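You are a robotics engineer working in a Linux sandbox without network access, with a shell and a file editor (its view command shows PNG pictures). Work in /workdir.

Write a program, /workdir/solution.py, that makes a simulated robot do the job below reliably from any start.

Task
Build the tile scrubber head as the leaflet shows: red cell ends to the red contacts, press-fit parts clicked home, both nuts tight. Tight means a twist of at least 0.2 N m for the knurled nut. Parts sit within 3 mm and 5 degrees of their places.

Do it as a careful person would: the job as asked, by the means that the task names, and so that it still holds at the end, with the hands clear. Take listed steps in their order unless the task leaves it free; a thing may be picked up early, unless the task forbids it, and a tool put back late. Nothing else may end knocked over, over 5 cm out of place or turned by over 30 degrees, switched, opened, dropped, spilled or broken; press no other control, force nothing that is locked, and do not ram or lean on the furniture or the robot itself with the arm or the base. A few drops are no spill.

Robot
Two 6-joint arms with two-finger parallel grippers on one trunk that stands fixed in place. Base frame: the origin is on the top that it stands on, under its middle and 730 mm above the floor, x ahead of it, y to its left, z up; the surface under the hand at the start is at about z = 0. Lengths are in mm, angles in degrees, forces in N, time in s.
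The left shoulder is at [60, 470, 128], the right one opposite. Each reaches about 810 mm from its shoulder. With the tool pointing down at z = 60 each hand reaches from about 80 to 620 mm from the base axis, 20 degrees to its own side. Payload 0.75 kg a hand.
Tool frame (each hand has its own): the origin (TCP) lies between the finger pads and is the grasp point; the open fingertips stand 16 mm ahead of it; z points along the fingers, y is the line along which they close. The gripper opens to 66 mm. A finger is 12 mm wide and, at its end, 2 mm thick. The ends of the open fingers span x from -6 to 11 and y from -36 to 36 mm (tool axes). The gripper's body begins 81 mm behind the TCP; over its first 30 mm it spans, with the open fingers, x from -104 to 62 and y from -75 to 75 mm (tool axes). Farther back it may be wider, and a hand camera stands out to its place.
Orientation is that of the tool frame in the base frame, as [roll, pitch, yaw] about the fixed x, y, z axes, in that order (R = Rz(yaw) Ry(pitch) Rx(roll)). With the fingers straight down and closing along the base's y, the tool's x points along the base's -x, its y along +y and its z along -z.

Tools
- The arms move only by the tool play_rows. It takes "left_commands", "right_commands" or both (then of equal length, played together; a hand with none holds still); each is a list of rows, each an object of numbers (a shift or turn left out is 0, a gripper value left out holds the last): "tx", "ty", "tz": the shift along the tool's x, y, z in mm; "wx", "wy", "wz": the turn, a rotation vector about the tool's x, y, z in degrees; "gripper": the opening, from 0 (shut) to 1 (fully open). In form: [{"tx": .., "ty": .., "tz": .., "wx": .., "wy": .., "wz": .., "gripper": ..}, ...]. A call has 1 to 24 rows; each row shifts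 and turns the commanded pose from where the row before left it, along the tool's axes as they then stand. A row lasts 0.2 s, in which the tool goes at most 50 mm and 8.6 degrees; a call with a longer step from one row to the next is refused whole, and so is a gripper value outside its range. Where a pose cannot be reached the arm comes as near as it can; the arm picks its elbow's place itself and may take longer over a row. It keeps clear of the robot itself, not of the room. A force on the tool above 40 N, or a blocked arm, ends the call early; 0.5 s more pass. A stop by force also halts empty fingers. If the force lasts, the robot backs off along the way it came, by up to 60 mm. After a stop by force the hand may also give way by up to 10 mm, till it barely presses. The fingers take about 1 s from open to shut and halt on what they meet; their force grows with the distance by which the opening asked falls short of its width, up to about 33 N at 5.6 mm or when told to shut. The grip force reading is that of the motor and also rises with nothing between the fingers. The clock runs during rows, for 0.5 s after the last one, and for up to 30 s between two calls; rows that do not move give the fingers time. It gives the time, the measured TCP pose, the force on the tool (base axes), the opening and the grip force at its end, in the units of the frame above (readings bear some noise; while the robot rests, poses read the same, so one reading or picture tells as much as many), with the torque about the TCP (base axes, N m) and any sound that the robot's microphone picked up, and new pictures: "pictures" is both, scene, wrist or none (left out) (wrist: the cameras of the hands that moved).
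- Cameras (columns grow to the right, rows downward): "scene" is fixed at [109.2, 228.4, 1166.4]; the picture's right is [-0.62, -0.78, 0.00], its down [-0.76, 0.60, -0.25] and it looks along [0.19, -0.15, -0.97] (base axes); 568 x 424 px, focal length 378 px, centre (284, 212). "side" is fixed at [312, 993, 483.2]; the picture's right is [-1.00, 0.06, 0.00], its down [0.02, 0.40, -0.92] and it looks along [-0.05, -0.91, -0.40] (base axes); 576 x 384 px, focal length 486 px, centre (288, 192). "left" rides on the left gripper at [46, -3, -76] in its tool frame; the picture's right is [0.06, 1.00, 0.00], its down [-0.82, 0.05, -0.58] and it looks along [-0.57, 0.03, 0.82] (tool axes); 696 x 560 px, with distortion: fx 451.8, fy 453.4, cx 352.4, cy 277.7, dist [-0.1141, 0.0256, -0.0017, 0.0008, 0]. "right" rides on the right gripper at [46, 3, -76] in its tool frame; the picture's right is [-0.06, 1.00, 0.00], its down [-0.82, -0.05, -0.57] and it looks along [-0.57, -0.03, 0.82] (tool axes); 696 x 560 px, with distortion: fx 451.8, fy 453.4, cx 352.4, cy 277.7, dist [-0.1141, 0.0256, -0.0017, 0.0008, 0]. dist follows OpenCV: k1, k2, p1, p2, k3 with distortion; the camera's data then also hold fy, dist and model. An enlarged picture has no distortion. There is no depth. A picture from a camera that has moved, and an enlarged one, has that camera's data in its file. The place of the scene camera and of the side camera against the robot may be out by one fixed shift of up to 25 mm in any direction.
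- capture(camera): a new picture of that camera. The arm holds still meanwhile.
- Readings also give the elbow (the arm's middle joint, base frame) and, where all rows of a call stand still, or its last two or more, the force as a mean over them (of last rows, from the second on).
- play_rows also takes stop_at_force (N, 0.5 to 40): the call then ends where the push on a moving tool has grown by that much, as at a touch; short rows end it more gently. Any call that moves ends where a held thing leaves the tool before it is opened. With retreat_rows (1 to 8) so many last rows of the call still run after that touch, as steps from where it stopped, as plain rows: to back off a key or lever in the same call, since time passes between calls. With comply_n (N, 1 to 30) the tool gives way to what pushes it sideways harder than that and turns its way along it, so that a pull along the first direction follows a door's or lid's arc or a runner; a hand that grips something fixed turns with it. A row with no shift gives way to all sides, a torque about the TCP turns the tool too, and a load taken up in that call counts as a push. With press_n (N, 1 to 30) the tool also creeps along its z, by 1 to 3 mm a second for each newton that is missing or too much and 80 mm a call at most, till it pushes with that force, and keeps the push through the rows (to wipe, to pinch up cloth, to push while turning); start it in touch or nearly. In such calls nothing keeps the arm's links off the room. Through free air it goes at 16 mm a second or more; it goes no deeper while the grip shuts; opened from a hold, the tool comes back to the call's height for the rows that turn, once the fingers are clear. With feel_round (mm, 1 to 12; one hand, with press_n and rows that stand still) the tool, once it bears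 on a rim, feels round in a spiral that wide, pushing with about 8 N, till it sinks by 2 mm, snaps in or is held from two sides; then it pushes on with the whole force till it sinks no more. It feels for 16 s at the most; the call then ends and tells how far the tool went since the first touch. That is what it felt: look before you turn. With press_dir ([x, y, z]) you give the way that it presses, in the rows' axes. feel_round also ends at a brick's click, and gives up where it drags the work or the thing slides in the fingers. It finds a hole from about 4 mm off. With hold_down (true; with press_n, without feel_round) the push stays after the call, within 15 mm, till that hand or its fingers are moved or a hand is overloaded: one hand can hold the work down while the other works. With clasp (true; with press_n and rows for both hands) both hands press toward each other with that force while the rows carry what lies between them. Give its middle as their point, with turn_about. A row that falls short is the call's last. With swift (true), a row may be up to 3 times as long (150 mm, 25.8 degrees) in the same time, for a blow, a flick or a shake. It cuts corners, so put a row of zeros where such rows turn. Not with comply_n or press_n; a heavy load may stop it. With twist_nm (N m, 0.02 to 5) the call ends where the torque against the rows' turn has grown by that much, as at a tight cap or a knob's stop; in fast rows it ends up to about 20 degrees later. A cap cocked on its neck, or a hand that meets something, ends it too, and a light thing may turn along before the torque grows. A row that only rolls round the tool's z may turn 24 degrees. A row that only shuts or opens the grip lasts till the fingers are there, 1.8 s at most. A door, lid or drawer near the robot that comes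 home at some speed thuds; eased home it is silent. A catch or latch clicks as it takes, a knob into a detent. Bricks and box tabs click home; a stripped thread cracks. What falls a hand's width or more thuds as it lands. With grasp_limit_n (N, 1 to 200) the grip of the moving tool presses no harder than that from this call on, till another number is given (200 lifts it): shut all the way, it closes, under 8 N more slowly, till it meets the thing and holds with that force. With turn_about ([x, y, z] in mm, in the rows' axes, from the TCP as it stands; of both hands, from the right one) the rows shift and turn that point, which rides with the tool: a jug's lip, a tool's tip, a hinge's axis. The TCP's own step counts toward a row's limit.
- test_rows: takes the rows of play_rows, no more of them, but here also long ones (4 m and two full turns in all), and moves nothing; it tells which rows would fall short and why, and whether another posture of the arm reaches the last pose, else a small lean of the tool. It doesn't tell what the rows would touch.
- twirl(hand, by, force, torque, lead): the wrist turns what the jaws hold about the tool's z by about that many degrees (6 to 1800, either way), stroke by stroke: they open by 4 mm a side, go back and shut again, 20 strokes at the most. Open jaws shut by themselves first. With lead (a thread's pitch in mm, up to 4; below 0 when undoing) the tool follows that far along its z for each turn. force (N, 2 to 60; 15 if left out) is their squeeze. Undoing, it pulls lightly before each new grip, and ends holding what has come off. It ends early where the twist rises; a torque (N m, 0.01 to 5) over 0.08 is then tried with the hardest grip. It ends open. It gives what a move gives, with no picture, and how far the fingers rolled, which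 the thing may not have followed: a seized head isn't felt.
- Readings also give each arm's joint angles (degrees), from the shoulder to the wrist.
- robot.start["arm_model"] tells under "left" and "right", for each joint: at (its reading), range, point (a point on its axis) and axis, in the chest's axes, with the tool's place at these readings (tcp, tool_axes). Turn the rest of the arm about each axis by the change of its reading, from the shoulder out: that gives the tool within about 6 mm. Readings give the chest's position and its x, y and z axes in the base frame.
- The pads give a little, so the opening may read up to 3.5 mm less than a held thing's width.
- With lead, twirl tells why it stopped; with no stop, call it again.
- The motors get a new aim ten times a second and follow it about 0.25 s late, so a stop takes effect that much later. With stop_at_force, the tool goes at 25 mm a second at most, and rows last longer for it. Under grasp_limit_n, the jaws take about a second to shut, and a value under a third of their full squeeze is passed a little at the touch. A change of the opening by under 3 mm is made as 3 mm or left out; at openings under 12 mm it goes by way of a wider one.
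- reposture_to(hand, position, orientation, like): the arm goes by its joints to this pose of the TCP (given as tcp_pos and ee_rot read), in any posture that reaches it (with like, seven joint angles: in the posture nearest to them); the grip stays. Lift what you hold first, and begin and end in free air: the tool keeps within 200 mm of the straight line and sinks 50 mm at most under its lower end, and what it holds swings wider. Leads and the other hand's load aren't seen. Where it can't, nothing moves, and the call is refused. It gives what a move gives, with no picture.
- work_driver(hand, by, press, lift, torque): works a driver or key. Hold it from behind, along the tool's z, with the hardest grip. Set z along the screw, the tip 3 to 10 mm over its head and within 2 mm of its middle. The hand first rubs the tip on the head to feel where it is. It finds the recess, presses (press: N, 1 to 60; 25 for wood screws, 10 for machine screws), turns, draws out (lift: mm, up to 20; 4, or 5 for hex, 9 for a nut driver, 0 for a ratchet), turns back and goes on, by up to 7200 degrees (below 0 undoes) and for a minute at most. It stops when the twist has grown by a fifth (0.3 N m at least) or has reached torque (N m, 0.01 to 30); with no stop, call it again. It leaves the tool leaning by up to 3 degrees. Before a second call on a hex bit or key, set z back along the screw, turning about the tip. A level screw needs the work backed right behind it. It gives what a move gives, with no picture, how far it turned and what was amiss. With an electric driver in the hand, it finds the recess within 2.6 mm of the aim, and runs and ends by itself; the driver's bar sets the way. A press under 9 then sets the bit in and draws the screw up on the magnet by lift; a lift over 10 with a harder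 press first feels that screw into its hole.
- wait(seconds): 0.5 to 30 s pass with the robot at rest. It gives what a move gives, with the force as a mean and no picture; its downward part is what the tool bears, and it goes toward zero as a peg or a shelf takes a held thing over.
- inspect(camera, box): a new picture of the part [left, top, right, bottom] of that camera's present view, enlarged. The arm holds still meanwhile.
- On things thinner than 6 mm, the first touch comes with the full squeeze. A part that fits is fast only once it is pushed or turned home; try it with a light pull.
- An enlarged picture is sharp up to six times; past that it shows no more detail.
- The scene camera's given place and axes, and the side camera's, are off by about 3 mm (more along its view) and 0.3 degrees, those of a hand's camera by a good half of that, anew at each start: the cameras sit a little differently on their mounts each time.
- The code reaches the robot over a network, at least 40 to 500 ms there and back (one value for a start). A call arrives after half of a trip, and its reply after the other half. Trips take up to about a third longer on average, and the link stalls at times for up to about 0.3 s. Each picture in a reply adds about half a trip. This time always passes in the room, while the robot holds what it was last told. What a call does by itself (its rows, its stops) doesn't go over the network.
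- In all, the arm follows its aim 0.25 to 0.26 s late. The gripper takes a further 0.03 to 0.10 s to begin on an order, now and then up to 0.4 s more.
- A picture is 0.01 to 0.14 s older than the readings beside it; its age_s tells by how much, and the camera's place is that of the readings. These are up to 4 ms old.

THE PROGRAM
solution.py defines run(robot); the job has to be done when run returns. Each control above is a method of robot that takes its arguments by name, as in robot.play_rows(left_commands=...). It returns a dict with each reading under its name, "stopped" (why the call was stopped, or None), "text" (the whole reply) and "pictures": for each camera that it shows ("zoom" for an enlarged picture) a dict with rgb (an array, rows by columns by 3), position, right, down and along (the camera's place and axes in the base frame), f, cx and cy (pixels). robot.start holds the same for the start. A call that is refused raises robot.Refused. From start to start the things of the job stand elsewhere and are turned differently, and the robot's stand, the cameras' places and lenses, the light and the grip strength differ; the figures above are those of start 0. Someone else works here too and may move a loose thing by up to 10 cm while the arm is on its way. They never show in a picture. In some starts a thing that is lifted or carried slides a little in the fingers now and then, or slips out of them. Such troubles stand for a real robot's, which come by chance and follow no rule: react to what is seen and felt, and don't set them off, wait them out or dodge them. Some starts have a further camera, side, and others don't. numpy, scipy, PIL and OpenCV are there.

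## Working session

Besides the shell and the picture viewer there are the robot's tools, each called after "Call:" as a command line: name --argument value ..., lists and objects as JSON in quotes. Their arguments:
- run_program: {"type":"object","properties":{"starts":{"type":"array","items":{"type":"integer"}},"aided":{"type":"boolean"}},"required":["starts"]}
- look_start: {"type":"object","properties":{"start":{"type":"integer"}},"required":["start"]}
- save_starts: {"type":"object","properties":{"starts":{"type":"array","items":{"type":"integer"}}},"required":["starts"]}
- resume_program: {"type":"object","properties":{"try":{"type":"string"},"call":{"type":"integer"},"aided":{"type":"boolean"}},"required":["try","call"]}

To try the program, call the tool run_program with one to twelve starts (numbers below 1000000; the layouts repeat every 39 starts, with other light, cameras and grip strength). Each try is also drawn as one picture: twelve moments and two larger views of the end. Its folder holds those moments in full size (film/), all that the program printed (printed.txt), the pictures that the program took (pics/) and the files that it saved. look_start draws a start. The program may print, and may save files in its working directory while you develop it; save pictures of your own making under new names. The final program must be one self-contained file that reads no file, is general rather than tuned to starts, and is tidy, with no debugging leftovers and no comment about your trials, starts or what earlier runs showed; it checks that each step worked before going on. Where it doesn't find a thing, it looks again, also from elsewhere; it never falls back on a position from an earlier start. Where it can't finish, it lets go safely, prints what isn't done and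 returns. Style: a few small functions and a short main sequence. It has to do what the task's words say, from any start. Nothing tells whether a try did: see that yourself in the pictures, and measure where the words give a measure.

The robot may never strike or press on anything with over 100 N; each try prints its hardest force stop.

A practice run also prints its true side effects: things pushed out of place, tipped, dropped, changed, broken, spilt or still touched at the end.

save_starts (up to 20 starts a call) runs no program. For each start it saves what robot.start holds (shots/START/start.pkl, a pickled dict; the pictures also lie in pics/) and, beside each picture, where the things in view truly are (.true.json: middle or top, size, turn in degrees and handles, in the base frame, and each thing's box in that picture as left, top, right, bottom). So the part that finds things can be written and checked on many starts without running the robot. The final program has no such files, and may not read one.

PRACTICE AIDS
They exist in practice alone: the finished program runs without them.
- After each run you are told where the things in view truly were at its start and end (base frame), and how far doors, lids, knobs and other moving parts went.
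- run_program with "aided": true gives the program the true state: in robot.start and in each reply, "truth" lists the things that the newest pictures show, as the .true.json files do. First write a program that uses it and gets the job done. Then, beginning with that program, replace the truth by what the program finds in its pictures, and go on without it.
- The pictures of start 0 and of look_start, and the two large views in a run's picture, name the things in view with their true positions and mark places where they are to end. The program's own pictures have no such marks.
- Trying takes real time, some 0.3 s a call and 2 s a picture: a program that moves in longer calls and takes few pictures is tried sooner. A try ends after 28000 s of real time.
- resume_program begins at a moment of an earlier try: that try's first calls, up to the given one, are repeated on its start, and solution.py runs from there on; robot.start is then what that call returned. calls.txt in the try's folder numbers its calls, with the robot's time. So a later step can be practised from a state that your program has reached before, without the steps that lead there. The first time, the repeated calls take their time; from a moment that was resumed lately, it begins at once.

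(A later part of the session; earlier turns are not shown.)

```bash
cd /workdir; cat src/d_parts.py src/f_arm.py
```

```text
# ---------------------------------------------------------------- the parts, in the housing's frame
# The world's origin is the middle of the housing's underside, on the board's top.

TABLE, DECK = -17.0, 27.2
RIM, BOSS = DECK + 31.45, DECK + 15.1
SOLE, SHAFT_TOP, THREAD = RIM + 0.4, BOSS + 50, 7.2
IDLER_PINS, DRIVE_PINS, STUDS = [(0, 18), (0, -18)], [(0, 60), (0, -60)], [(-56, 0), (56, 0)]
CRADLES, WELL, FUSE_SOCKET, MODULE_SOCKET = [(-43, 55), (-43, -55)], (26.9, 18), (44, 78.05), (44, -55)


def box(*spans):
    return list(itertools.product(*spans))


def housing_shape():
    shape, inside = Shape(2.5), rectangle((137.8, 231.9))
    shape.outline(inside, RIM).outline(inside, DECK).ring(14.1, DECK, WELL)
    shape.solid(box((-69, 69), (-116, 116), (0, DECK))).solid(np.vstack([circle(13, x, (29.5, 0), 12)[:, ::-1] for x in (73, 107.5)]))
    for k in (-1, 1):
        shape.line([k * 72.8, -110, RIM], [k * 72.8, 110, RIM]).line([-64, k * 119.8, RIM], [64, k * 119.8, RIM])
        shape.solid(box((k * 68.9, k * 72.8), (-119.8, 119.8), (0, RIM)))
        shape.solid(box((-72.8, 72.8), (k * 115.95, k * 119.8), (0, RIM)))
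    for at in IDLER_PINS + DRIVE_PINS:
        shape.turned([(6.26, DECK, 1), (6.26, BOSS, 1), (2.88, BOSS, 1), (2.88, BOSS + 11.8, 0), (1.84, BOSS + 13, 1)], at)
    for at in STUDS:
        shape.turned([(6.95, DECK, 1), (6.95, RIM + 0.4, 1), (3.1, RIM + 0.4, 1), (3.1, RIM + 16.1, 0), (2, RIM + 17.3, 1)], at)
    for x, y in CRADLES:
        shape.block((10.55, 50.9), DECK, DECK + 2.4, (x, y), foot=0)
        for k in (-1, 1):
            shape.block((15.6, 3.75), DECK, DECK + 16.6, (x, y + k * 35.2))
            for across in (-10.9, 10.9):
                shape.block((2.7, 5.5), DECK, DECK + 12.95, (x + across, y + k * 24))
    for at, outer, inner in ((FUSE_SOCKET, (17.75, 23.7), (10.4, 16.75)), (MODULE_SOCKET, (25.7, 37.7), (18.45, 30.8))):
        shape.block(outer, DECK, DECK + 9.25, at).outline(rectangle(inner, at), DECK + 9.25)
    return shape


def plug_shape(body, foot):
    sole = rectangle(np.subtract(foot, 3.6))
    shape = Shape(1.0).block(body, 10, 26).block(foot, 1.8, 9.99).outline(sole, 0, 0.5)
    return shape.solid(np.vstack([np.c_[sole, np.zeros(4)], np.c_[rectangle(foot), np.full(4, 1.8)]]))


def gear_shapes(teeth, root, tip, z0, z1, hub, bore=0.0, mouth=0.0):
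    """The shape with its teeth, a rough one with a smooth rim, and one with only the edges that stay as it spins."""
    middle = (root + tip) / 2
    rough = Shape(1.5).turned([(middle, z0, 1), (middle, z1, 1)])
    shapes = Shape(1.0).gear(teeth, root, tip, z0, z1), rough, Shape(1.5).solid(rough.solids[0])
    for shape in shapes:
        shape.turned(hub)
        if bore:
            shape.ring(bore, max(z1, hub[-1][1]) + 0.01).ring(mouth, -0.01)
    return shapes


def ring_shape():
    shape = Shape(2.5).ring(54.4, 0).ring(54.4, 8.5, weight=0.5).ring(20.55, 8.51).ring(20.55, 0)
    shape.ring(31.9, 29, weight=0.4).ring(53.9, 29, weight=0.4)
    return shape.hoop(20.55, 54.4, 0, 8.5).hoop(32.2, 53.6, 8.5, 28.8)


def plate_shape():
    shape = Shape(2.5).block((146, 240), 0, 4, foot=0.3).block((26.4, 5.9), 4, 23, foot=0.7)
    for at in DRIVE_PINS:
        shape.turned([(11.9, 4, 0.5), (11.9, 6.6, 1)], at).ring(7.15, 6.61, at)
    for at in STUDS:
        shape.ring(4.1, 4.01, at)
    return shape


def attitudes(most_tilt, step, spins):
    """Rotations that cover all directions of an axis up to a tilt, with these spins about the axis."""
    found = []
    for tilt in np.arange(0, most_tilt + 1, step):
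        count = max(1, round(360 / step * math.sin(math.radians(tilt))))
        found += [rz(360 * k / count) @ ry(tilt) @ rz(spin) for k in range(count) for spin in spins]
    return np.array(found)


# A stretch, from low to high along the z of its pose in the part, that fingers can hold from both sides of its y.
Handle = collections.namedtuple("Handle", "width low high cost pose", defaults=(0, np.eye(4)))
CROSSWISE, ENDWISE = frame(rotation=rz(90)), frame(13 * UP, rx(90) @ ry(90))


class Kind:
    """A sort of part. Its rests are the (tilt, spin) in which it can lie on a flat top, the likeliest first."""

    def __init__(self, name, shapes, colours, handles, rests, teeth=0, boxy=False):
        self.name, self.colours, self.handles, self.teeth, self.boxy = name, colours, handles, teeth, boxy
        self.shape, self.rough, self.core = shapes if teeth else [shapes] * 3
        points = np.vstack([self.shape.edges[:, :3], *self.shape.solids])
        self.corners = points[ConvexHull(points, qhull_options="C-0.05").vertices]
        self.middle = np.array([0, 0, points[:, 2].max() / 2])
        self.radius = norm(points - self.middle).max()
        self.skin = np.vstack([self.corners, self.rough.edges[::2, :3]])
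        self.spins = np.array([frame(rotation=rz(spin)) for spin in range(0, 360, 180 if boxy else 15)])
        self.rests = [ry(tilt) @ rz(spin) for tilt, spin in rests]
        self.attitudes = attitudes(135 if rests[0] == LIES else 180 if len(rests) > 1 else 45, 22.5 if boxy else 15, np.arange(8) * 22.5 if boxy else [0])

    def headings(self, rest, step):
        """All the ways, step degrees apart, in which the part can point while it lies in this rest."""
        span = 360 if abs(rest[2, 2]) < 0.99 else 180 if self.boxy else 1
        return np.array([rz(yaw) @ rest for yaw in np.arange(0, span, step)])

    def flipped(self, pose, width=0.0):
        """The pose, turned end for end about the handle that is nearest to this width."""
        handle = min(self.handles, key=lambda handle: abs(handle.width - width))
        return pose @ handle.pose @ frame((handle.low + handle.high) * UP, rx(180)) @ inv(handle.pose)


STANDS, LIES, HEADS = (0, 0), (90, 0), (180, 0)
HOUSING = housing_shape()
FUSE = Kind("fuse", plug_shape((19.8, 13.8), (15.8, 9.5)), dict(yellow=1),
            [Handle(14, 10, 26), Handle(20, 10, 26, 0.8, CROSSWISE), Handle(26, -6, 6, 2, ENDWISE)], [STANDS, (90, 90), LIES, HEADS], boxy=True)
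MODULE = Kind("control module", plug_shape((33.8, 21.8), (29.7, 17.6)), dict(green=1),
              [Handle(22, 10, 26), Handle(34, 10, 26, 0.8, CROSSWISE), Handle(26, -6, 6, 2, ENDWISE)], [STANDS, (90, 90), LIES, HEADS], boxy=True)
MOTOR = Kind("motor", Shape(1.0).turned([(11.9, 0, 0.5), (14, 2, 0.5), (14, 31.1, 1), (13.7, 31.1, 0), (13.7, 32.9, 0.5),
                                         (13.4, 33.9, 0.5), (2, 33.9, 0.5), (2, 45, 1)]),
             dict(dark=1, grey=1, white=1, table=0, board=-0.7, teal=-0.5), [Handle(28, 2, 32)], [STANDS, LIES])
CELL = Kind("cell", Shape(1.0).turned([(8.15, 0, 0.5), (9, 1, 0.5), (9, 52.9, 1), (9, 64.4, 0.5), (8.15, 65.4, 0.5)]),
            dict(blue=1, red=1), [Handle(18, 26.2, 39.2)], [LIES])
RED_END = np.array(box((-3, 0, 3), (-3, 0, 3), (56, 59, 62)))
IDLER = Kind("idler gear", gear_shapes(24, 17.1, 19.3, 0, 7.2, [(8.05, 7.2, 0.5), (8.05, 14.9, 1)], 3.28, 4.24), dict(white=1, grey=0.6, dark=0.3),
             [Handle(16, 7.2, 14.9), Handle(35, 0, 7.2, 0.8)], [STANDS, LIES, HEADS], teeth=24)
PINION = Kind("pinion", gear_shapes(12, 8.15, 9.95, 0, 8.3, [(6.45, 8.3, 0.5), (6.45, 16.1, 1)], 2.3, 3), dict(yellow=1),
              [Handle(16.6, 0, 8.3), Handle(12.9, 8.3, 16.1, 2)], [STANDS, LIES, HEADS], teeth=12)
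DRIVE = Kind("drive gear", gear_shapes(32, 23.25, 25.33, 0, 7, [(6.17, 7, 0.5), (6.17, 48.1, 0.7), (4.3, 50.1, 0.7)]), dict(orange=1),
             [Handle(12.3, 7, 48)], [STANDS, (114, 0)], teeth=32)
PLATE = Kind("sole plate", plate_shape(), dict(grey=1), [Handle(6, 4, 23)], [STANDS], boxy=True)
BUSHES = Shape().turned([(14, 0, 0), (14, 7, 0)], DRIVE_PINS[0]).turned([(14, 0, 0), (14, 7, 0)], DRIVE_PINS[1])
BUSHES.solid(box((-15, 15), (-5, 5), (0, 24)))
NUT = Kind("knurled nut", gear_shapes(20, 12.7, 13.45, 4.1, 14.1, [(7.6, 0, 1), (7.6, 4.1, 0.5)], 3.3, 4.4), dict(yellow=1),
           [Handle(25.8, 4.1, 14)], [STANDS, LIES, HEADS], teeth=20)
DISC = Kind("driving disc", Shape(2.5).turned([(54.3, 0, 0.5), (54.3, 5, 1), (19.6, 5, 0.7), (19.6, 16, 1)]).ring(6.75, 16.01),
            dict(dark=1), [Handle(39.5, 5, 16)], [STANDS])
RING = Kind("brush ring", ring_shape(), dict(white=1, yellow=1, grey=1, dark=0), [Handle(22, 8.5, 29, 0, frame((0, y, 0))) for y in (-42.9, 42.9)], [STANDS])
LOCK = Kind("brush lock", Shape(1.5).turned([(26, 0, 1), (26, 1.8, 1), (10.5, 1.8, 0.5), (10.5, 14.2, 0.5), (9.25, 16, 0.5)]),
            dict(red=1), [Handle(21, 1.8, 14.2)], [STANDS, HEADS])


class Seat:
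    """A part's pose in the assembly, how far it slides in from the mouth, the play there, and whether it clicks home."""

    def __init__(self, kind, pose, depth, play=1.2, clicks=False):
        self.kind, self.pose, self.depth, self.play, self.clicks = kind, pose, depth, play, clicks
        self.part, self.tried = None, False


def seats_of(kind, places, z, mouth, rotation=np.eye(3), **fit):
    return [Seat(kind, frame((*place, z), rotation), mouth - z, **fit) for place in places]


def leaflet_steps(red_sides):
    """All seats in the leaflet's order; red_sides tells for each cell holder on which side (y) its red contact is."""
    cells = [Seat(CELL, frame((x, y - 32.7 * end, DECK + 11.6), rx(-90 * end)), 14.2, clicks=True) for (x, y), end in zip(CRADLES, red_sides)]
    return [*seats_of(FUSE, [FUSE_SOCKET], DECK, DECK + 9.25, rz(90), clicks=True),
            *seats_of(MODULE, [MODULE_SOCKET], DECK, DECK + 9.25, rz(90), clicks=True),
            *seats_of(MOTOR, [WELL], DECK - 20, DECK),
            *cells,
            *seats_of(IDLER, IDLER_PINS, BOSS, BOSS + 13),
            *seats_of(PINION, [WELL], BOSS, DECK + 25, play=0.8, clicks=True),
            *seats_of(DRIVE, DRIVE_PINS, BOSS, BOSS + 13),
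            *seats_of(PLATE, [(0, 0)], SOLE, SHAFT_TOP, play=1.8),
            *seats_of(NUT, STUDS, SOLE + 4.2 + THREAD, RIM + 17.3),
            *seats_of(DISC, DRIVE_PINS, SOLE + 6.6, SHAFT_TOP),
            *seats_of(RING, DRIVE_PINS, SOLE + 11.6, SOLE + 22.6, play=0.9),
            *seats_of(LOCK, DRIVE_PINS, SOLE + 22.6, SHAFT_TOP, clicks=True)]
# ---------------------------------------------------------------- the arms

OPEN, TIP, PAD = 66.0, 15.6, 3.3  # widest opening; the fingertips' place along the tool's z, and their middle along its x
FULL_GRIP = 200
PARK = np.array([99.0, -17, 106, 0, 91, -90])
LOWEST, HIGHEST = np.array([[-60, -45, 25, -100, 25, -155], [140, 66, 150, 100, 122, 155]])
LAGS = np.array([[-0.2, -2.5, -0.75, -0.2, -0.27, -0.22], [0.2, -0.25, 0.05, 0.2, 0.27, 0.22]])  # aim less joint, falling and rising
TRUST = np.array([0.25, 0.5, 0.15, 0.25, 0.25, 0.25])  # share of a joint's miss that is put down to its lag
STROKE = np.array([0.25, 0.7, 1.0, 0.5, 0.5, 0.5])  # degrees of travel after which it trails evenly
SPRING = np.array([6.0, 5.4, 5.0, 1.5, 1.0, 0.5])  # N m for each degree
LASTING = np.array([1, 1, 1, 3, 3, 3, 15, 15, 4.0])  # spread of the errors in the joints' zeros and the stand's place
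PASSING = np.array([0.1, 0.15, 0.15, 0.25, 0.25, 0.25])  # spread of the joint errors that change with the posture
FINGER_SECTIONS = np.array([(TIP, -1.7, 8.5, 1.2), (-42, -13, 21, 21), (-45, -20, 27, 23), (-52, -24, 29, 24), (-76, -20, 20, 24)])


class Setback(Exception):
    """A step went wrong in a way that a fresh try may mend."""


def finger_shape(side):
    shape, sections = Shape(), [box((x0, x1), (0, side * thick), [z]) for z, x0, x1, thick in FINGER_SECTIONS]
    return shape.solid(sections[0] + sections[1]).solid(sum(sections[1:], []))


def fingertips(width):
    """The outline of both fingertips as the hand's camera sees it."""
    shape = Shape(1.0).solid(box((0, 1), (0, 1), (-101, -100)))
    for side in (-1, 1):
        near, far = (8.54, side * width / 2, TIP), (-1.66, side * width / 2, TIP)
        shape.line(near, far, weight=2).line(far, (-7.7, far[1], -20)).line(near, (16.33, near[1] + side * 13.2, -20))
    return shape


def lattice(spacing, *spans):
    """Points on the surface of a box."""
    points = np.array(box(*(np.linspace(low, high, math.ceil((high - low) / spacing) + 1) for low, high in spans)))
    return points[(np.isclose(points, points.min(axis=0)) | np.isclose(points, points.max(axis=0))).any(axis=1)]


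def finger_points():
    """Points round both shut fingers."""
    rims = []
    for z in (TIP, 12, 8, 4, 0, -5, -10, -16, -22, -28, -35, -45, -52, -64):
        x0, x1, thick = (np.interp(-z, -FINGER_SECTIONS[:, 0], column) for column in FINGER_SECTIONS.T[1:])
        rim = lattice(5 if z > -25 else 9, (x0, x1), (0.01, thick))
        rims += [np.c_[rim * (1, side), np.full(len(rim), z)] for side in (-1, 1)]
    return np.vstack(rims).astype(np.float32)


FINGERS, FINGER_POINTS = [finger_shape(-1), finger_shape(1)], finger_points()
BODY_POINTS = np.vstack([lattice(14, (-33, 33), (-76, 76), (-102, -74)), lattice(14, (38, 62), (-22, 22), (-96, -73)),
                         lattice(21, (-120, -60), (-37, 37), (-138, -93)),
                         *(circle(38, z, (0, 0), 10) for z in range(-240, -110, 25))]).astype(np.float32)


def headroom(terrain, tools, points, opening=0.0):
    """The least height over the terrain of points that ride with the tool; the opening spreads them along its y."""
    tools = tools.astype(np.float32)
    spread = np.sign(points[:, 1]) * np.asarray(opening, np.float32)[..., None] / 2
    return terrain.clearance(points @ tools[..., :3, :3].swapaxes(-1, -2) + tools[..., None, :3, 3]
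                             + spread[..., None] * tools[..., None, :3, 1])


def burden(joints):
    """How the arm's reach scales each joint's lag."""
    reach = math.sin(math.radians(joints[1] + 11)) + math.sin(math.radians(joints[1] + joints[2]))
    return np.array([1, 0.25 + 0.42 * reach, 1, 1, 1, 1])


def row_between(start, end):
    local = inv(start) @ end
    return dict(zip(("tx", "ty", "tz", "wx", "wy", "wz"), np.r_[local[:3, 3], turn_of(local)].round(5).tolist()))


def eased(count):
    return (1 - np.cos(np.linspace(0, math.pi, count + 1)[1:, None])) / 2


class Arm:
    """One arm: where its tool truly is, as pictures have shown, and how to aim its soft joints."""

    def __init__(self, robot, hand):
        self.robot, self.hand, self.side = robot, hand, SIDE[hand]
        self.origin = np.zeros(3)
        self.errors, self.spread = np.zeros(15), np.diag(np.r_[LASTING, PASSING] ** 2)
        self.joints = inverse(hand, self.read_pose(robot.start))
        self.aim, self.lags = self.joints, LAGS.copy()
        self.load = self.hold = self.source = None
        self.astray, self.sounds = True, ""
        self.take(robot.start)
        self.mount = self.true_mount(robot.start["pictures"][hand])

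    def read_pose(self, reply):
        return frame(reply[f"{self.hand}_tcp_pos"], Rotation.from_euler("xyz", reply[f"{self.hand}_ee_rot"], degrees=True).as_matrix())

    def take(self, reply):
        joints = inverse(self.hand, self.read_pose(reply))
        kept = np.r_[np.ones(9), np.full(6, 0.9 * math.exp(-norm(joints - self.joints) / 20))]
        self.errors = self.errors * kept
        self.spread = self.spread * np.outer(kept, kept) + np.diag((1 - kept ** 2) * np.r_[LASTING, PASSING] ** 2)
        self.reply, self.joints, self.width = reply, joints, reply[f"{self.hand}_gripper_width"]
        self.sounds += str(reply.get("heard") or "")

    @property
    def clicked(self):
        """Whether something has clicked home, and not come out again, since the sounds were last cleared."""
        return self.sounds.rfind("snap") > self.sounds.rfind("pop")

    def true_mount(self, picture):
        """The camera's pose in the tool's frame, set right by the fingertips in its picture."""
        view, tips = View(picture, inv(self.read_pose(self.reply)) @ camera_pose(picture)), fingertips(self.width)
        starts = [frame(view.pose[:3, :3] @ [*shift / view.scale_at(UP * TIP), depth])
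                  for _, shift in best_shifts(view, tips, np.eye(4), 30, 2, 4) for depth in (-3, 0, 3)]
        fit = max((refine(view, tips, start, np.eye(4), firmness(1.7, 0.15), (8, 6, 4, 3, 2)) for start in starts), key=lambda f: f.score)
        return inv(fit.pose) @ view.pose if fit.score > 0.5 else view.pose

    # -- where the tool is

    def tool(self, joints=None):
        """The tool's true pose in the world at these joint readings, or at the present ones."""
        joints = (self.joints if joints is None else joints) + self.errors[:6] + self.errors[9:]
        return shifted(forward(self.hand, joints)[0], self.errors[6:9] - self.origin)

    def solve(self, poses):
        """The joint readings at which the tool truly has these poses."""
        return inverse(self.hand, frame(self.origin - self.errors[6:9]) @ poses) - self.errors[:6] - self.errors[9:]

    def levers(self, point):
        """How each of the errors moves a point that rides with the tool."""
        joints = jacobian(self.hand, self.joints + self.errors[:6], point + self.origin - self.errors[6:9])
        return np.hstack([joints, np.eye(6, 3), joints])

    def doubt(self, pose):
        """Covariance of where a thing that truly has this pose appears to the hand's camera."""
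        levers = self.levers(pose[:3, 3])
        return levers @ self.spread @ levers.T

    def learn(self, fit, pose, spread):
        """Takes in a fit of a thing whose pose is known to within spread; gives the thing's likeliest pose."""
        levers, total = self.levers(pose[:3, 3]), self.doubt(pose) + spread
        pose = nudged(pose, spread @ np.linalg.solve(total, gap(pose, fit.pose)))
        gain, seen = self.spread @ levers.T @ np.linalg.inv(self.doubt(pose)), inv(self.tool()) @ fit.pose
        for _ in range(3):
            self.errors = self.errors + gain @ gap(self.tool() @ seen, pose)
        shrink = np.linalg.solve(fit.information @ total + np.eye(6), fit.information)
        self.spread = self.spread - self.spread @ levers.T @ shrink @ levers @ self.spread
        return pose

    def fingers(self):
        """The fingers, as screens for a view."""
        return [(shape, self.tool() @ frame((0, side * self.width / 2, 0)), 1.2) for shape, side in zip(FINGERS, (-1, 1))]

    # -- moving

    def play(self, aims, opening=None, at=0, look=False, **options):
        """Sends the aim through these joint angles, setting the opening at one of them; with look, it ends in a picture."""
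        rows, pose = [], forward(self.hand, self.aim)[0]
        for number, aim in enumerate([*aims, *aims[-1:] * look]):
            start, step = pose, gap(pose, forward(self.hand, aim)[0])
            count = int(max(norm(step[:3]) / 49, norm(step[3:]) / 8.4)) + 1
            for index in range(count):
                last, pose = pose, nudged(start, step * (index + 1) / count)
                rows.append(row_between(last, pose))
            if opening is not None and number == at:
                rows[-count]["gripper"] = float(np.clip(opening / OPEN, 0, 1))
        for first in range(0, len(rows), 24):
            self.send(rows[first:first + 24], look and first + 24 >= len(rows), **options)
        self.aim = aims[-1]

    def send(self, rows, look, **options):
        """Plays rows. After a stop the aim is known only roughly, and the arm counts as astray."""
        self.take(self.robot.play_rows(**{f"{self.hand}_commands": rows}, pictures="wrist" if look else "none", **options))
        stop = self.reply["stopped"] or ""
        if stop:
            self.aim, self.astray = self.joints, True
        if self.load and (self.width < 2.5 or "left the tool" in stop):
            self.load, stop = None, "the part slipped out of the fingers"
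        if stop and "torque grew" not in stop:
            raise Setback(stop)

    def reposture(self, joints):
        """Goes to these joint angles through free air, and so sets the aim afresh."""
        pose = forward(self.hand, joints)[0]
        self.take(self.robot.reposture_to(hand=self.hand, position=pose[:3, 3].tolist(), like=np.insert(joints, 2, 0).tolist(),
                                          orientation=Rotation.from_matrix(pose[:3, :3]).as_euler("xyz", degrees=True).tolist()))
        self.aim, self.astray = joints, False

    def lag(self, joints, way):
        """How far the aim has to lead joints that turn these ways (1, -1, or 0 at rest) against friction and weight."""
        return (self.lags[0] * (1 - way) + self.lags[1] * (1 + way)) / 2 * burden(joints)

    def lead(self, path, lead, push=0.0):
        """The aims that draw the joints along a path, from the lead that they have, with a downward push (N); and the last ways."""
        aims, last, way = [], self.joints, np.zeros(6)
        bearing = -math.degrees(1e-3) * self.levers(apply(self.tool(), (0, 0, TIP)))[2, :6] / SPRING
        for joints in path:
            way = np.where(np.abs(joints - last) > 0.01, np.sign(joints - last), way)
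            wanted = self.lag(joints, way) + push * bearing
            if np.abs(wanted - lead).max() > 0.9:
                aims.append(last + lead + 0.8 * (wanted - lead))
            aims.append(joints + wanted)
            last, lead = joints, wanted
        return aims, way

    def follow(self, path, opening=None, push=0.0, free=True, look=False):
        """Leads the joints along a path; in free air, where they end tells of their lags."""
        aims, way = self.lead(path, self.aim - self.joints, push)
        self.play(aims, opening, look=look)
        if free and not self.astray:
            miss = np.array([way < 0, way > 0]) * TRUST * np.clip(path[-1] - self.joints, -1, 1) / burden(self.joints)
            self.lags = LAGS + np.clip(0.96 * (self.lags - LAGS) + miss, -0.7, 0.7)

    def line(self, goal, stride):
        """The joint path of a straight move of the tool, with at most stride millimetres a row."""
        start = self.tool()
        step = gap(start, goal)
        shares = eased(max(2, math.ceil(1.5 * max(norm(step[:3]) / stride, norm(step[3:]) / 7))))
        return self.solve(np.array([nudged(start, step * share) for share in shares]))

    def stroke(self, goal, point=(0, 0, TIP), lean=1.3, look=False):
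        """Brings a point of the tool down on its place in a nearby pose. The elbow moves in jerks: it stays if the tool may lean so far."""
        end, weights = self.solve(goal), np.array([20, 20, 20, 1, 1, 1])[:, None]
        levers = jacobian(self.hand, end + self.errors[:6], apply(goal, point) + self.origin - self.errors[6:9])
        others = np.linalg.lstsq(np.delete(weights * levers, 2, axis=1), -(weights * levers)[:, 2], rcond=None)[0]
        sparing = np.insert(others, 2, 1) * (self.joints - end)[2]
        if norm(levers[3:] @ sparing) < lean:
            end = end + sparing
        change = end - self.joints
        stroke = np.sign(change) * STROKE * (np.abs(change) > 0.12 * STROKE)
        stroke[1] = STROKE[1]
        end = np.where(stroke == 0, self.joints, end)
        way_there = np.linspace(self.joints, end - stroke, math.ceil(np.abs(change).max() / 2) + 1)[1:]
        self.follow([*way_there, end - 0.6 * stroke, end - 0.2 * stroke, end], look=look)

    def settle(self, goal, within, look=False):
        """Makes up to three strokes, till the fingertips are that near (along x, y, z) to where a nearby pose has them."""
        for _ in range(3):
            if norm(apply(goal - self.tool(), (0, 0, TIP)) / within) > 1:
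                self.stroke(goal, look=look)

    def raised(self, joints, height):
        """These joint angles, with the tool that much higher by a turn of the shoulder alone."""
        return joints + np.eye(6)[1] * height / jacobian(self.hand, joints, forward(self.hand, joints)[0][:3, 3])[2, 1]

    def rising(self, joints, height):
        """The joint path of a lift: straight up, or by the shoulder alone where the arm would stretch too far."""
        heights = height * eased(max(2, math.ceil(height / 6)))
        path = self.solve(np.array([shifted(self.tool(joints), rise * UP) for rise in heights]))
        return path if path[-1, 2] > 32 else self.raised(joints, heights)

    def dip(self, depth, push, look=True):
        """Lowers the tool by the shoulder alone, with a push (N) on top."""
        self.follow(np.linspace(self.joints, self.raised(self.joints, -depth), math.ceil(depth / 2) + 2)[1:], push=push, free=False, look=look)

    def let_go(self, opening, rise):
        """Takes all push off the joints, opens the fingers that far, lifts the hand and looks."""
        rest = self.lag(self.joints, 0)
        lift, _ = self.lead(self.rising(self.joints, rise), rest)
        self.load = None if opening is not None else self.load
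        self.play([(self.aim + self.joints + rest) / 2, self.joints + rest, self.joints + rest, *lift], opening, at=2, look=True, grasp_limit_n=FULL_GRIP)

    def set_fingers(self, opening):
        self.play([self.aim], opening)

    def roll(self, angle, pace, opening, sink=0.0, look=False, **options):
        """Sets the fingers, lowers the aim by sink and rolls the tool about its z at that many degrees a row; True if the twist stopped it."""
        count, aim = math.ceil(abs(angle) / pace), self.raised(self.aim, -sink)
        down = [row_between(forward(self.hand, self.aim)[0], forward(self.hand, aim)[0])] * bool(sink)
        self.aim = np.r_[aim[:5], aim[5] + self.side * angle]
        self.send([{"gripper": opening / OPEN}, *down, *[{"wz": angle / count}] * count, *[{"wz": 0.0}] * look], look, **options)
        return bool(self.reply["stopped"])

    def picture(self):
        """The hand's picture from the last move, or else a new one."""
        if self.hand not in (self.reply.get("pictures") or {}):
            self.send([{"tz": 0.0}], True)
        return self.reply["pictures"][self.hand]

    def margin(self, terrain, tools, opening):
        """The least height over the terrain of the hand and its load, at each of these tool poses."""
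        heights = [headroom(terrain, tools, FINGER_POINTS, opening), headroom(terrain, tools, BODY_POINTS)]
        if self.load:
            heights.append(headroom(terrain, tools, apply(self.hold, self.load.kind.skin).astype(np.float32)))
        return np.min(heights, axis=0)

    def way_up(self, terrain, joints, opening):
        """Joint path from a pose straight up till the hand and its load are in the clear."""
        rise = min(6 - float(self.margin(terrain, self.tool(joints), opening)), 120)
        return [joints, *self.rising(joints, rise)] if rise > 0 else [joints]

    def travel(self, terrain, goal, opening=None, look=True):
        """Goes up, over and down to these joint angles, well clear of the terrain."""
        width = max(self.width, opening or 0)
        up, down = self.way_up(terrain, self.joints, self.width), self.way_up(terrain, goal, width)[::-1]
        options = []
        for lift in (0, 3, 6, 10, 15, 21, 28, 36):
            corners = [up[-1], *(end - np.eye(6)[1] * np.clip(end[1] - PARK[1], 0, lift) for end in (up[-1], down[0])), down[0]]
            path = self.paced(corners, 0.3)
            tools = np.array([self.tool(joints) for joints in path])
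            room = np.minimum(self.margin(terrain, tools, width), self.margin(BLANKET, tools, width)).clip(-80)
            wanted = [room[end] + 0.3 * norm(tools[:, :3, 3] - tools[end, :3, 3]) + 0.3 * norm(path - path[end]) for end in (0, -1)]
            options.append(((np.minimum(np.minimum(*wanted), 22) - room).max(), corners))
            if options[-1][0] < 1.5:
                break
        over = min(options, key=lambda option: option[0])[1]
        rise, fall = (list(self.paced(leg, 0.3)) if len(leg) > 1 else [] for leg in (up, down))
        if rise and opening is not None:
            self.follow(rise, free=False)
        self.follow([*rise * (opening is None), *self.paced(over, 0.97), *fall, goal], opening, look=look)

    def paced(self, corners, pace):
        """The rows of a joint path, at that share of the top speed, with an eased start and end."""
        dense = np.vstack([corners[0], *(np.linspace(a, b, int(norm(b - a) / 6) + 2)[1:] for a, b in zip(corners, corners[1:]))])
        tools = [forward(self.hand, joints)[0] for joints in dense]
        steps = np.array([gap(a, b) for a, b in zip(tools, tools[1:])])
        rows = np.r_[0, np.cumsum(np.maximum(norm(steps[:, :3]) / 45, norm(steps[:, 3:]) / 8.2) / pace + 1e-6)]
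        speeds = np.minimum(np.arange(1, math.ceil(rows[-1]) + 3) / 2.5, 1)
        times = np.cumsum(np.minimum(speeds, speeds[::-1]))
        return np.column_stack([np.interp(times * rows[-1] / times[-1], rows, column) for column in dense.T])


BLANKET = Terrain([])
BLANKET.heights[:] = 40.0
```

```bash
cd /workdir; cat src/i_work.py src/z_main.py
```

```text
# ---------------------------------------------------------------- taking a part

def turned_spread(rotation, shift, angle):
    """Information matrix for standard deviations that are given along turned axes."""
    axes = np.kron(np.eye(2), rotation[:3, :3])
    return axes @ firmness(shift, angle) @ axes.T


def standing_off(arm, tool, ground):
    """A pose from which the hand's camera overlooks the place of a grip."""
    tools = np.array([shifted(tool, up * UP - back * tool[:3, 2]) for up, back in ((25, 45), (50, 15), (10, 45), (42, 0), (30, 0))])
    costs = posture_costs(arm, tools).clip(0, 50) + np.arange(len(tools)) + 60 * (headroom(ground.roomy, tools, BODY_POINTS) < 6)
    return tools[costs.argmin()]


def approach(bench, part, route):
    """Brings a hand over a loose part and measures it; gives the arm, the grip's pose and its width."""
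    cost, arm, tool, width = route.pick(part.pose)
    for loyalty in (3, 100):
        planned = np.isfinite(cost)
        if planned:
            bench.use(arm)
            ground = bench.grounds()[arm]
            arm.travel(ground.roomy, arm.solve(standing_off(arm, tool, ground)), OPEN)
        else:
            arm = bench.overlook(part.middle, 190)
        if not bench.sight(arm, part, thorough=True):
            bench.phantoms.append(part)
            bench.loose.remove(part)
            raise Setback("the part is not where it was seen")
        cost, arm, tool, width = route.pick(part.pose, (arm, tool), loyalty)
        if planned and arm is bench.busy and np.isfinite(cost):
            return arm, tool, width
    raise Setback("no hand can take the part where it lies")


def pick(bench, part, route):
    """Takes a loose part; gives the arm that holds it."""
    arm, tool, width = approach(bench, part, route)
    before = part.pose
    rise = np.clip(apply(before, part.kind.corners)[:, 2].max() + 3 - apply(tool, (PAD, 0, TIP))[2], 9, 24)
    arm.travel(bench.grounds()[arm].roomy, arm.solve(shifted(tool, rise * UP)), min(width + 22, OPEN))
    if not bench.sight(arm, part, thorough=False):
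        raise Setback("the part has moved")
    tool = matched(part.kind, part.pose, before) @ inv(before) @ tool
    arm.set_fingers(width + 10)
    arm.settle(shifted(tool, rise * UP), (3.5, 3, 20))
    arm.follow(arm.line(tool, 8))
    arm.settle(tool, (2.2, 2.2, 1.7))
    arm.set_fingers(0)
    if not width - 4.5 < arm.width < width + 7:
        raise Setback("the fingers missed the part")
    hold = inv(arm.tool()) @ part.pose
    arm.load, arm.source, arm.hold = part, arm.tool(), shifted(hold, (0, (inv(tool) @ part.pose)[1, 3] - hold[1, 3], 0))
    bench.loose.remove(part)
    arm.follow(arm.rising(arm.joints, 22), free=False, look=True)
    check_way_round(arm, bench.hand_view(arm))
    return arm


def check_hold(arm, view, doubt, screens=()):
    """Measures how the part sits in the fingers; doubt is about how far (mm) it may have slid."""
    kind, tool = arm.load.kind, arm.tool()
    view.screens = arm.fingers() + list(screens)
    pose, stiffness = tool @ arm.hold, turned_spread(tool, (doubt, 0.4 * doubt, doubt), (doubt, 3 * doubt, 1.5 * doubt))
    fit = polish(view, kind, pose, stiffness)
    if fit.score < 0.5:
        pivot = tool @ frame((PAD, 0, TIP - 6))
        swung = np.array([pivot @ frame(rotation=ry(angle)) @ inv(pivot) @ pose for angle in sorted(range(-48, 49, 6), key=abs)])
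        wider = search(view, kind, view.likeness(kind.colours), swung, 8.0, turned_spread(tool, (3, 1, 3), (2, 6, 4)), 5)
        fit = max(fit, wider, key=lambda fit: fit.evidence)
    if fit.score > 0.3:
        arm.hold = inv(tool) @ matched(kind, fit.pose, pose)
    return fit


def check_way_round(arm, view):
    """Measures the hold on a part just taken, and turns it end for end if that is clearly more like the picture."""
    kind, fit = arm.load.kind, check_hold(arm, view, 1.5)
    if len(kind.rests) > 1:
        other = polish(view, kind, kind.flipped(arm.tool() @ arm.hold, arm.width), firmness(1, 2))
        if other.evidence > 1.2 * max(fit.evidence, 0) + 4:
            arm.hold = inv(arm.tool()) @ other.pose


def set_down(bench, arm, placing):
    """Lays the part in the hand down at this pose."""
    part = arm.load
    arm.travel(bench.grounds()[arm].roomy, arm.solve(shifted(placing, 12 * UP) @ inv(arm.hold)))
    check_hold(arm, bench.hand_view(arm), 0.7)
    arm.follow(arm.line(shifted(placing, -2 * UP) @ inv(arm.hold), 3), push=3, free=False)
    part.pose = placing
    bench.loose.append(part)
    arm.let_go(arm.width + 14, 20)


def put_back(bench, arm):
    """Lays the part in the hand down where it was taken, however it has slid since."""
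    placing, corners = arm.source @ arm.hold, arm.load.kind.corners
    overhang = apply(arm.load.pose, corners)[:, 2].min() - apply(placing, corners)[:, 2].min()
    set_down(bench, arm, shifted(placing, max(overhang, 0) * UP))


def free_spot(bench):
    """A place on the table, before the board, with the most room round it."""
    spots = np.array(box([-212], range(-120, 121, 30), [TABLE]))
    crowd = [sum(norm(part.middle - spot) < part.kind.radius + 90 for part in bench.loose) + abs(abs(spot[1]) - 60) / 1e3 for spot in spots]
    return spots[np.argmin(crowd)]


# ---------------------------------------------------------------- seating a part

def measure(bench, arm, placing):
    """How far the part in the hand is from a placing in the assembly, from fresh pictures. The plate blinds the hand's camera."""
    view, kind = bench.hand_view(arm), arm.load.kind
    if kind is not PLATE:
        bench.register(arm, view)
    check_hold(arm, view, 0.7, [(bench.assembly(), np.eye(4), -0.3)])
    if kind is PLATE:
        bench.watch(arm)
    return apply(arm.tool() @ arm.hold - placing, kind.middle)


def line_up(bench, arm, seat, mouth):
    """Holds the part so that a dip of the arm brings it into the mouth of its seat; gives its height over the mouth."""
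    kind, foot = seat.kind, frame(seat.kind.middle * (seat.kind is CELL))
    arm.travel(bench.grounds()[arm].roomy, arm.raised(arm.solve(mouth @ inv(arm.hold)), 12))
    for attempt in range(8):
        height = measure(bench, arm, mouth)[2]
        landing = arm.tool(arm.raised(arm.joints, -height)) @ arm.hold
        miss = gap(landing @ foot, matched(kind, mouth, landing) @ foot)
        if norm(miss[3:]) > 12:
            raise Setback("the part has swung in the fingers")
        askew = math.radians(0.45 * kind.radius * abs(miss[5]) + min(0.4 * kind.radius, 14) * norm(miss[3:5]))
        if norm(miss[:2]) + askew < seat.play + 0.15 * attempt and -1.5 < height < 14:
            return height
        hover = arm.tool(arm.raised(arm.solve(mouth @ inv(arm.hold)), 5))
        arm.stroke(hover, (arm.hold @ foot)[:3, 3], min(1.3, 40 / kind.radius), look=True)
    raise Setback("the part does not come to rest over its seat")


def wiggle(arm, placing, radius, push):
    """Leads the part round a small circle about a nearby placing while the arm pushes down."""
    goal = placing @ inv(arm.hold)
    circuit = [shifted(goal, radius * np.array([math.cos(angle), math.sin(angle), 0])) for angle in np.arange(9) * math.pi / 3]
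    arm.follow(arm.solve(np.array([*circuit, goal])), push=push, free=False, look=True)


def enter(bench, arm, seat, placing):
    """Brings the part in the hand into the mouth of its seat; gives its height over the seat."""
    mouth, way = shifted(placing, seat.depth * UP), min(seat.depth, 8)
    entered = lambda miss: miss[2] < -3 or seat.clicks and (miss[2] < -1.5 or norm(miss[:2]) < seat.play or arm.clicked)
    for radius in (1.2, 1.8, 2.4):
        arm.dip(line_up(bench, arm, seat, mouth) + way, 2)
        miss = measure(bench, arm, mouth)
        if not entered(miss):
            wiggle(arm, shifted(mouth, -way * UP), radius, 2)
            miss = measure(bench, arm, mouth)
        if entered(miss):
            return miss[2] + seat.depth
        arm.let_go(None, 12)
    raise Setback("the part does not go into its seat")


def press_home(bench, arm, seat, placing, height):
    """Slides the part down its seat and, if it is a press fit, pushes till it clicks."""
    enough = 2 + 4 * seat.clicks
    for _ in range(math.ceil(height / 10) + 1):
        if height > enough and not arm.clicked:
            goal = shifted(placing, max(height - 12, -1) * UP)
            arm.follow(arm.line(goal @ inv(arm.hold), 4), push=4, free=False, look=True)
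            last, height = height, measure(bench, arm, placing)[2]
            if height > max(last - 2, enough) and not seat.clicks:
                wiggle(arm, goal, 1.2, 6)
                height = measure(bench, arm, placing)[2]
    for push in (9, 15, 21, 27, 33, 38) * seat.clicks:
        if not arm.clicked:
            arm.dip(1, push)
            height = measure(bench, arm, placing)[2]
    if not arm.clicked and height > 3:
        raise Setback("the part does not go home")


def seen_at(bench, arm, seat, heights):
    """The part that the hand's picture shows at about one of these heights over its seat, or None."""
    view, kind = bench.hand_view(arm), seat.kind
    poses = [shifted(seat.pose, height * UP) for height in heights]
    view.screens += [(kind.rough, pose, 2.0) for pose in (poses[0], poses[-1])]
    bench.register(arm, view, seat.part)
    view.screens = [*arm.fingers(), (bench.assembly(seat.part), np.eye(4), -0.3)]
    fit = max((polish(view, kind, pose, firmness((0.5, 0.5, 1.5), (2, 2, 1))) for pose in poses), key=lambda fit: fit.evidence)
    return Part(kind, matched(kind, fit.pose, seat.pose)) if fit.score > 0.35 else None


def confirm(bench, arm, seat):
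    """Looks whether a part sits home in the seat; one that is stuck on the way counts as loose."""
    part = seen_at(bench, arm, seat, np.arange(0, seat.depth + 2, 2.5))
    if part:
        miss = gap(seat.pose, part.pose)
        bench.loose = [other for other in bench.loose if norm(other.middle - part.middle) > 12]
        if miss[2] < (6 if seat.kind is PLATE else 3) and norm(miss[3:]) < 4.5:
            seat.part = Part(seat.kind, seat.pose)
        else:
            bench.loose.append(part)


def insert(bench, arm, seat, placing):
    """Brings the part in the hand to its seat, lets go and checks that it stays there. What has clicked is never pulled at."""
    part, arm.sounds, seat.tried = arm.load, "", True
    try:
        press_home(bench, arm, seat, placing, enter(bench, arm, seat, placing))
    except Setback:
        if not arm.clicked:
            raise
    if arm.clicked:
        part.pose, seat.part = seat.pose, part
    else:
        part.pose = arm.tool() @ arm.hold
        bench.loose.append(part)
    arm.let_go(arm.width + 7, 25)
    if not seat.part:
        confirm(bench, arm, seat)
    if not seat.part:
        raise Setback("the part did not stay in its seat")


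def bring(bench, seat):
    """Takes a part of the seat's kind, sets it down and takes it anew till it is held the right way, and seats it."""
    arm = bench.busy if bench.busy and bench.busy.load else None
    if not arm:
        bench.find(seat.kind)
    part = arm.load if arm else min((part for part in bench.loose if part.kind is seat.kind), key=lambda part: norm(part.middle - seat.pose[:3, 3]))
    route = Route(seat, bench.grounds(part), free_spot(bench))
    for _ in range(5):
        arm = arm if arm and arm.load else pick(bench, part, route)
        placing, final = route.place(arm)
        if final:
            return insert(bench, arm, seat, placing)
        set_down(bench, arm, placing)
    raise Setback("the part could not be turned the right way up")


# ---------------------------------------------------------------- screwing a nut down

def astride(arm, seat, height, stroke, offset=0.0):
    """The most upright joint angles, rolled back by half a stroke, at which the fingers straddle a nut that is this high over the plate."""
    tip = apply(seat.pose, (0, 0, 0.6 * height - 0.3))
    tools = np.array([frame(tip, heading_to(arm, tip) @ ry(180 - tilt)) @ frame((-offset, 0, -TIP)) for tilt in range(40)])
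    joints = arm.solve(tools)
    return np.r_[joints[np.argmax(joints[:, 2] > 35), :5], -stroke / 2 * arm.side]


def known_height(seat):
    """How high the nut was over the plate when last seen."""
    return seat.part.pose[2, 3] - seat.pose[2, 3] + THREAD


def nut_height(bench, arm, seat):
    """How high the nut is over the plate, from the hand's picture."""
    part = seen_at(bench, arm, seat, np.arange(0, known_height(seat) + 2, 1.5) - THREAD)
    if not part:
        seat.part = None
        raise Setback("the nut is not on its stud")
    seat.part.pose = shifted(seat.pose, (part.pose - seat.pose)[2, 3] * UP)
    return known_height(seat)


def straddle(bench, arm, seat, stroke, offset=0.0):
    """Lowers the open fingers round the nut."""
    bench.use(arm)
    arm.travel(bench.grounds()[arm].roomy, arm.raised(astride(arm, seat, known_height(seat), stroke, offset), 15), 36)
    start = arm.tool(astride(arm, seat, nut_height(bench, arm, seat) + 2, stroke, offset))
    arm.stroke(start)
    arm.settle(start, (1.2, 1.2, 2.5))


def run_down(bench, arm, seat):
    """Turns the nut, in long quick strokes at first and in short slow ones at the end, till the twist rises."""
    height = known_height(seat)
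    for _ in range(18):
        stroke, pace, squeeze, twist = (300, 24, 12, 0.15) if height > 1.8 else (126, 6, FULL_GRIP, 0.27)
        if abs(stroke / 2 + arm.side * arm.aim[5]) > 2:
            arm.roll(-stroke / 2 - arm.side * arm.aim[5], 24, 36)
        sink = np.clip(apply(arm.tool() - arm.tool(astride(arm, seat, height - 1, 0)), (0, 0, TIP))[2], 0, 1.5)
        if arm.roll(stroke, pace, 0, sink, grasp_limit_n=squeeze, twist_nm=twist):
            return
        arm.roll(-stroke, 24, 36, look=True)
        height = nut_height(bench, arm, seat)
    raise Setback("the nut does not run down")


def screw_down(bench, seat):
    """Runs the nut down its stud; a second, slow turn with a fresh grip proves it tight."""
    arm = max(bench.arms, key=lambda arm: tilt_of(arm.tool(astride(arm, seat, 0, 0))) + 2 * (arm is bench.busy))
    for _ in range(4):
        straddle(bench, arm, seat, 300)
        run_down(bench, arm, seat)
        arm.let_go(36, 25)
        if nut_height(bench, arm, seat) < 1.5:
            straddle(bench, arm, seat, 42, PAD)
            tight = arm.roll(42, 2, 0, twist_nm=0.3) and arm.width > 23
            arm.let_go(36, 25)
            if tight:
                return
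    raise Setback("the nut does not get tight")
# ---------------------------------------------------------------- the job

def fit_part(bench, seat):
    """Does one step of the leaflet."""
    if seat.tried and not seat.part and not (bench.busy and bench.busy.load):
        confirm(bench, bench.overlook(seat.pose[:3, 3] + seat.depth * UP, 190), seat)
    if not seat.part:
        bring(bench, seat)
    if seat.kind is NUT:
        screw_down(bench, seat)


def recover(bench, keep):
    """After a setback, lifts the busy hand clear. Unless it is to keep a part that it holds, it lets go and the bench is looked over anew."""
    arm = bench.busy
    if arm:
        bench.last_setback = arm.tool()[:3, 3] * (1, 1, 0)
        arm.let_go(None if arm.load else arm.width + 8, 45)
        bench.use(arm)
        if arm.load and keep:
            return
        if arm.load:
            put_back(bench, arm)
    bench.survey()


def withdraw(bench):
    """Parks both arms, with nothing in their hands."""
    if bench.busy and bench.busy.load:
        raise Setback("a part is still in the hand")
    bench.use(None)


def persist(bench, step, *details, tries=6):
    """Does a step, and after a setback tries it again; False if it never works."""
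    for attempt in range(tries):
        try:
            if attempt:
                recover(bench, keep=attempt % 2)
            step(bench, *details)
            return True
        except (Setback, bench.robot.Refused, ValueError, IndexError, cv2.error) as trouble:
            print(f"Setback: {trouble}")
    return False


def run(robot):
    bench = Bench(robot)
    ready = persist(bench, Bench.survey) and all(persist(bench, Bench.calibrate, arm) for arm in bench.arms)
    undone = list(itertools.dropwhile(lambda seat: ready and persist(bench, fit_part, seat), bench.seats))
    persist(bench, withdraw)
    if undone or not ready:
        print("Not done:", ", ".join(seat.kind.name for seat in undone) or "the whole job")
    else:
        print("All parts are fitted and both nuts are tight.")
```

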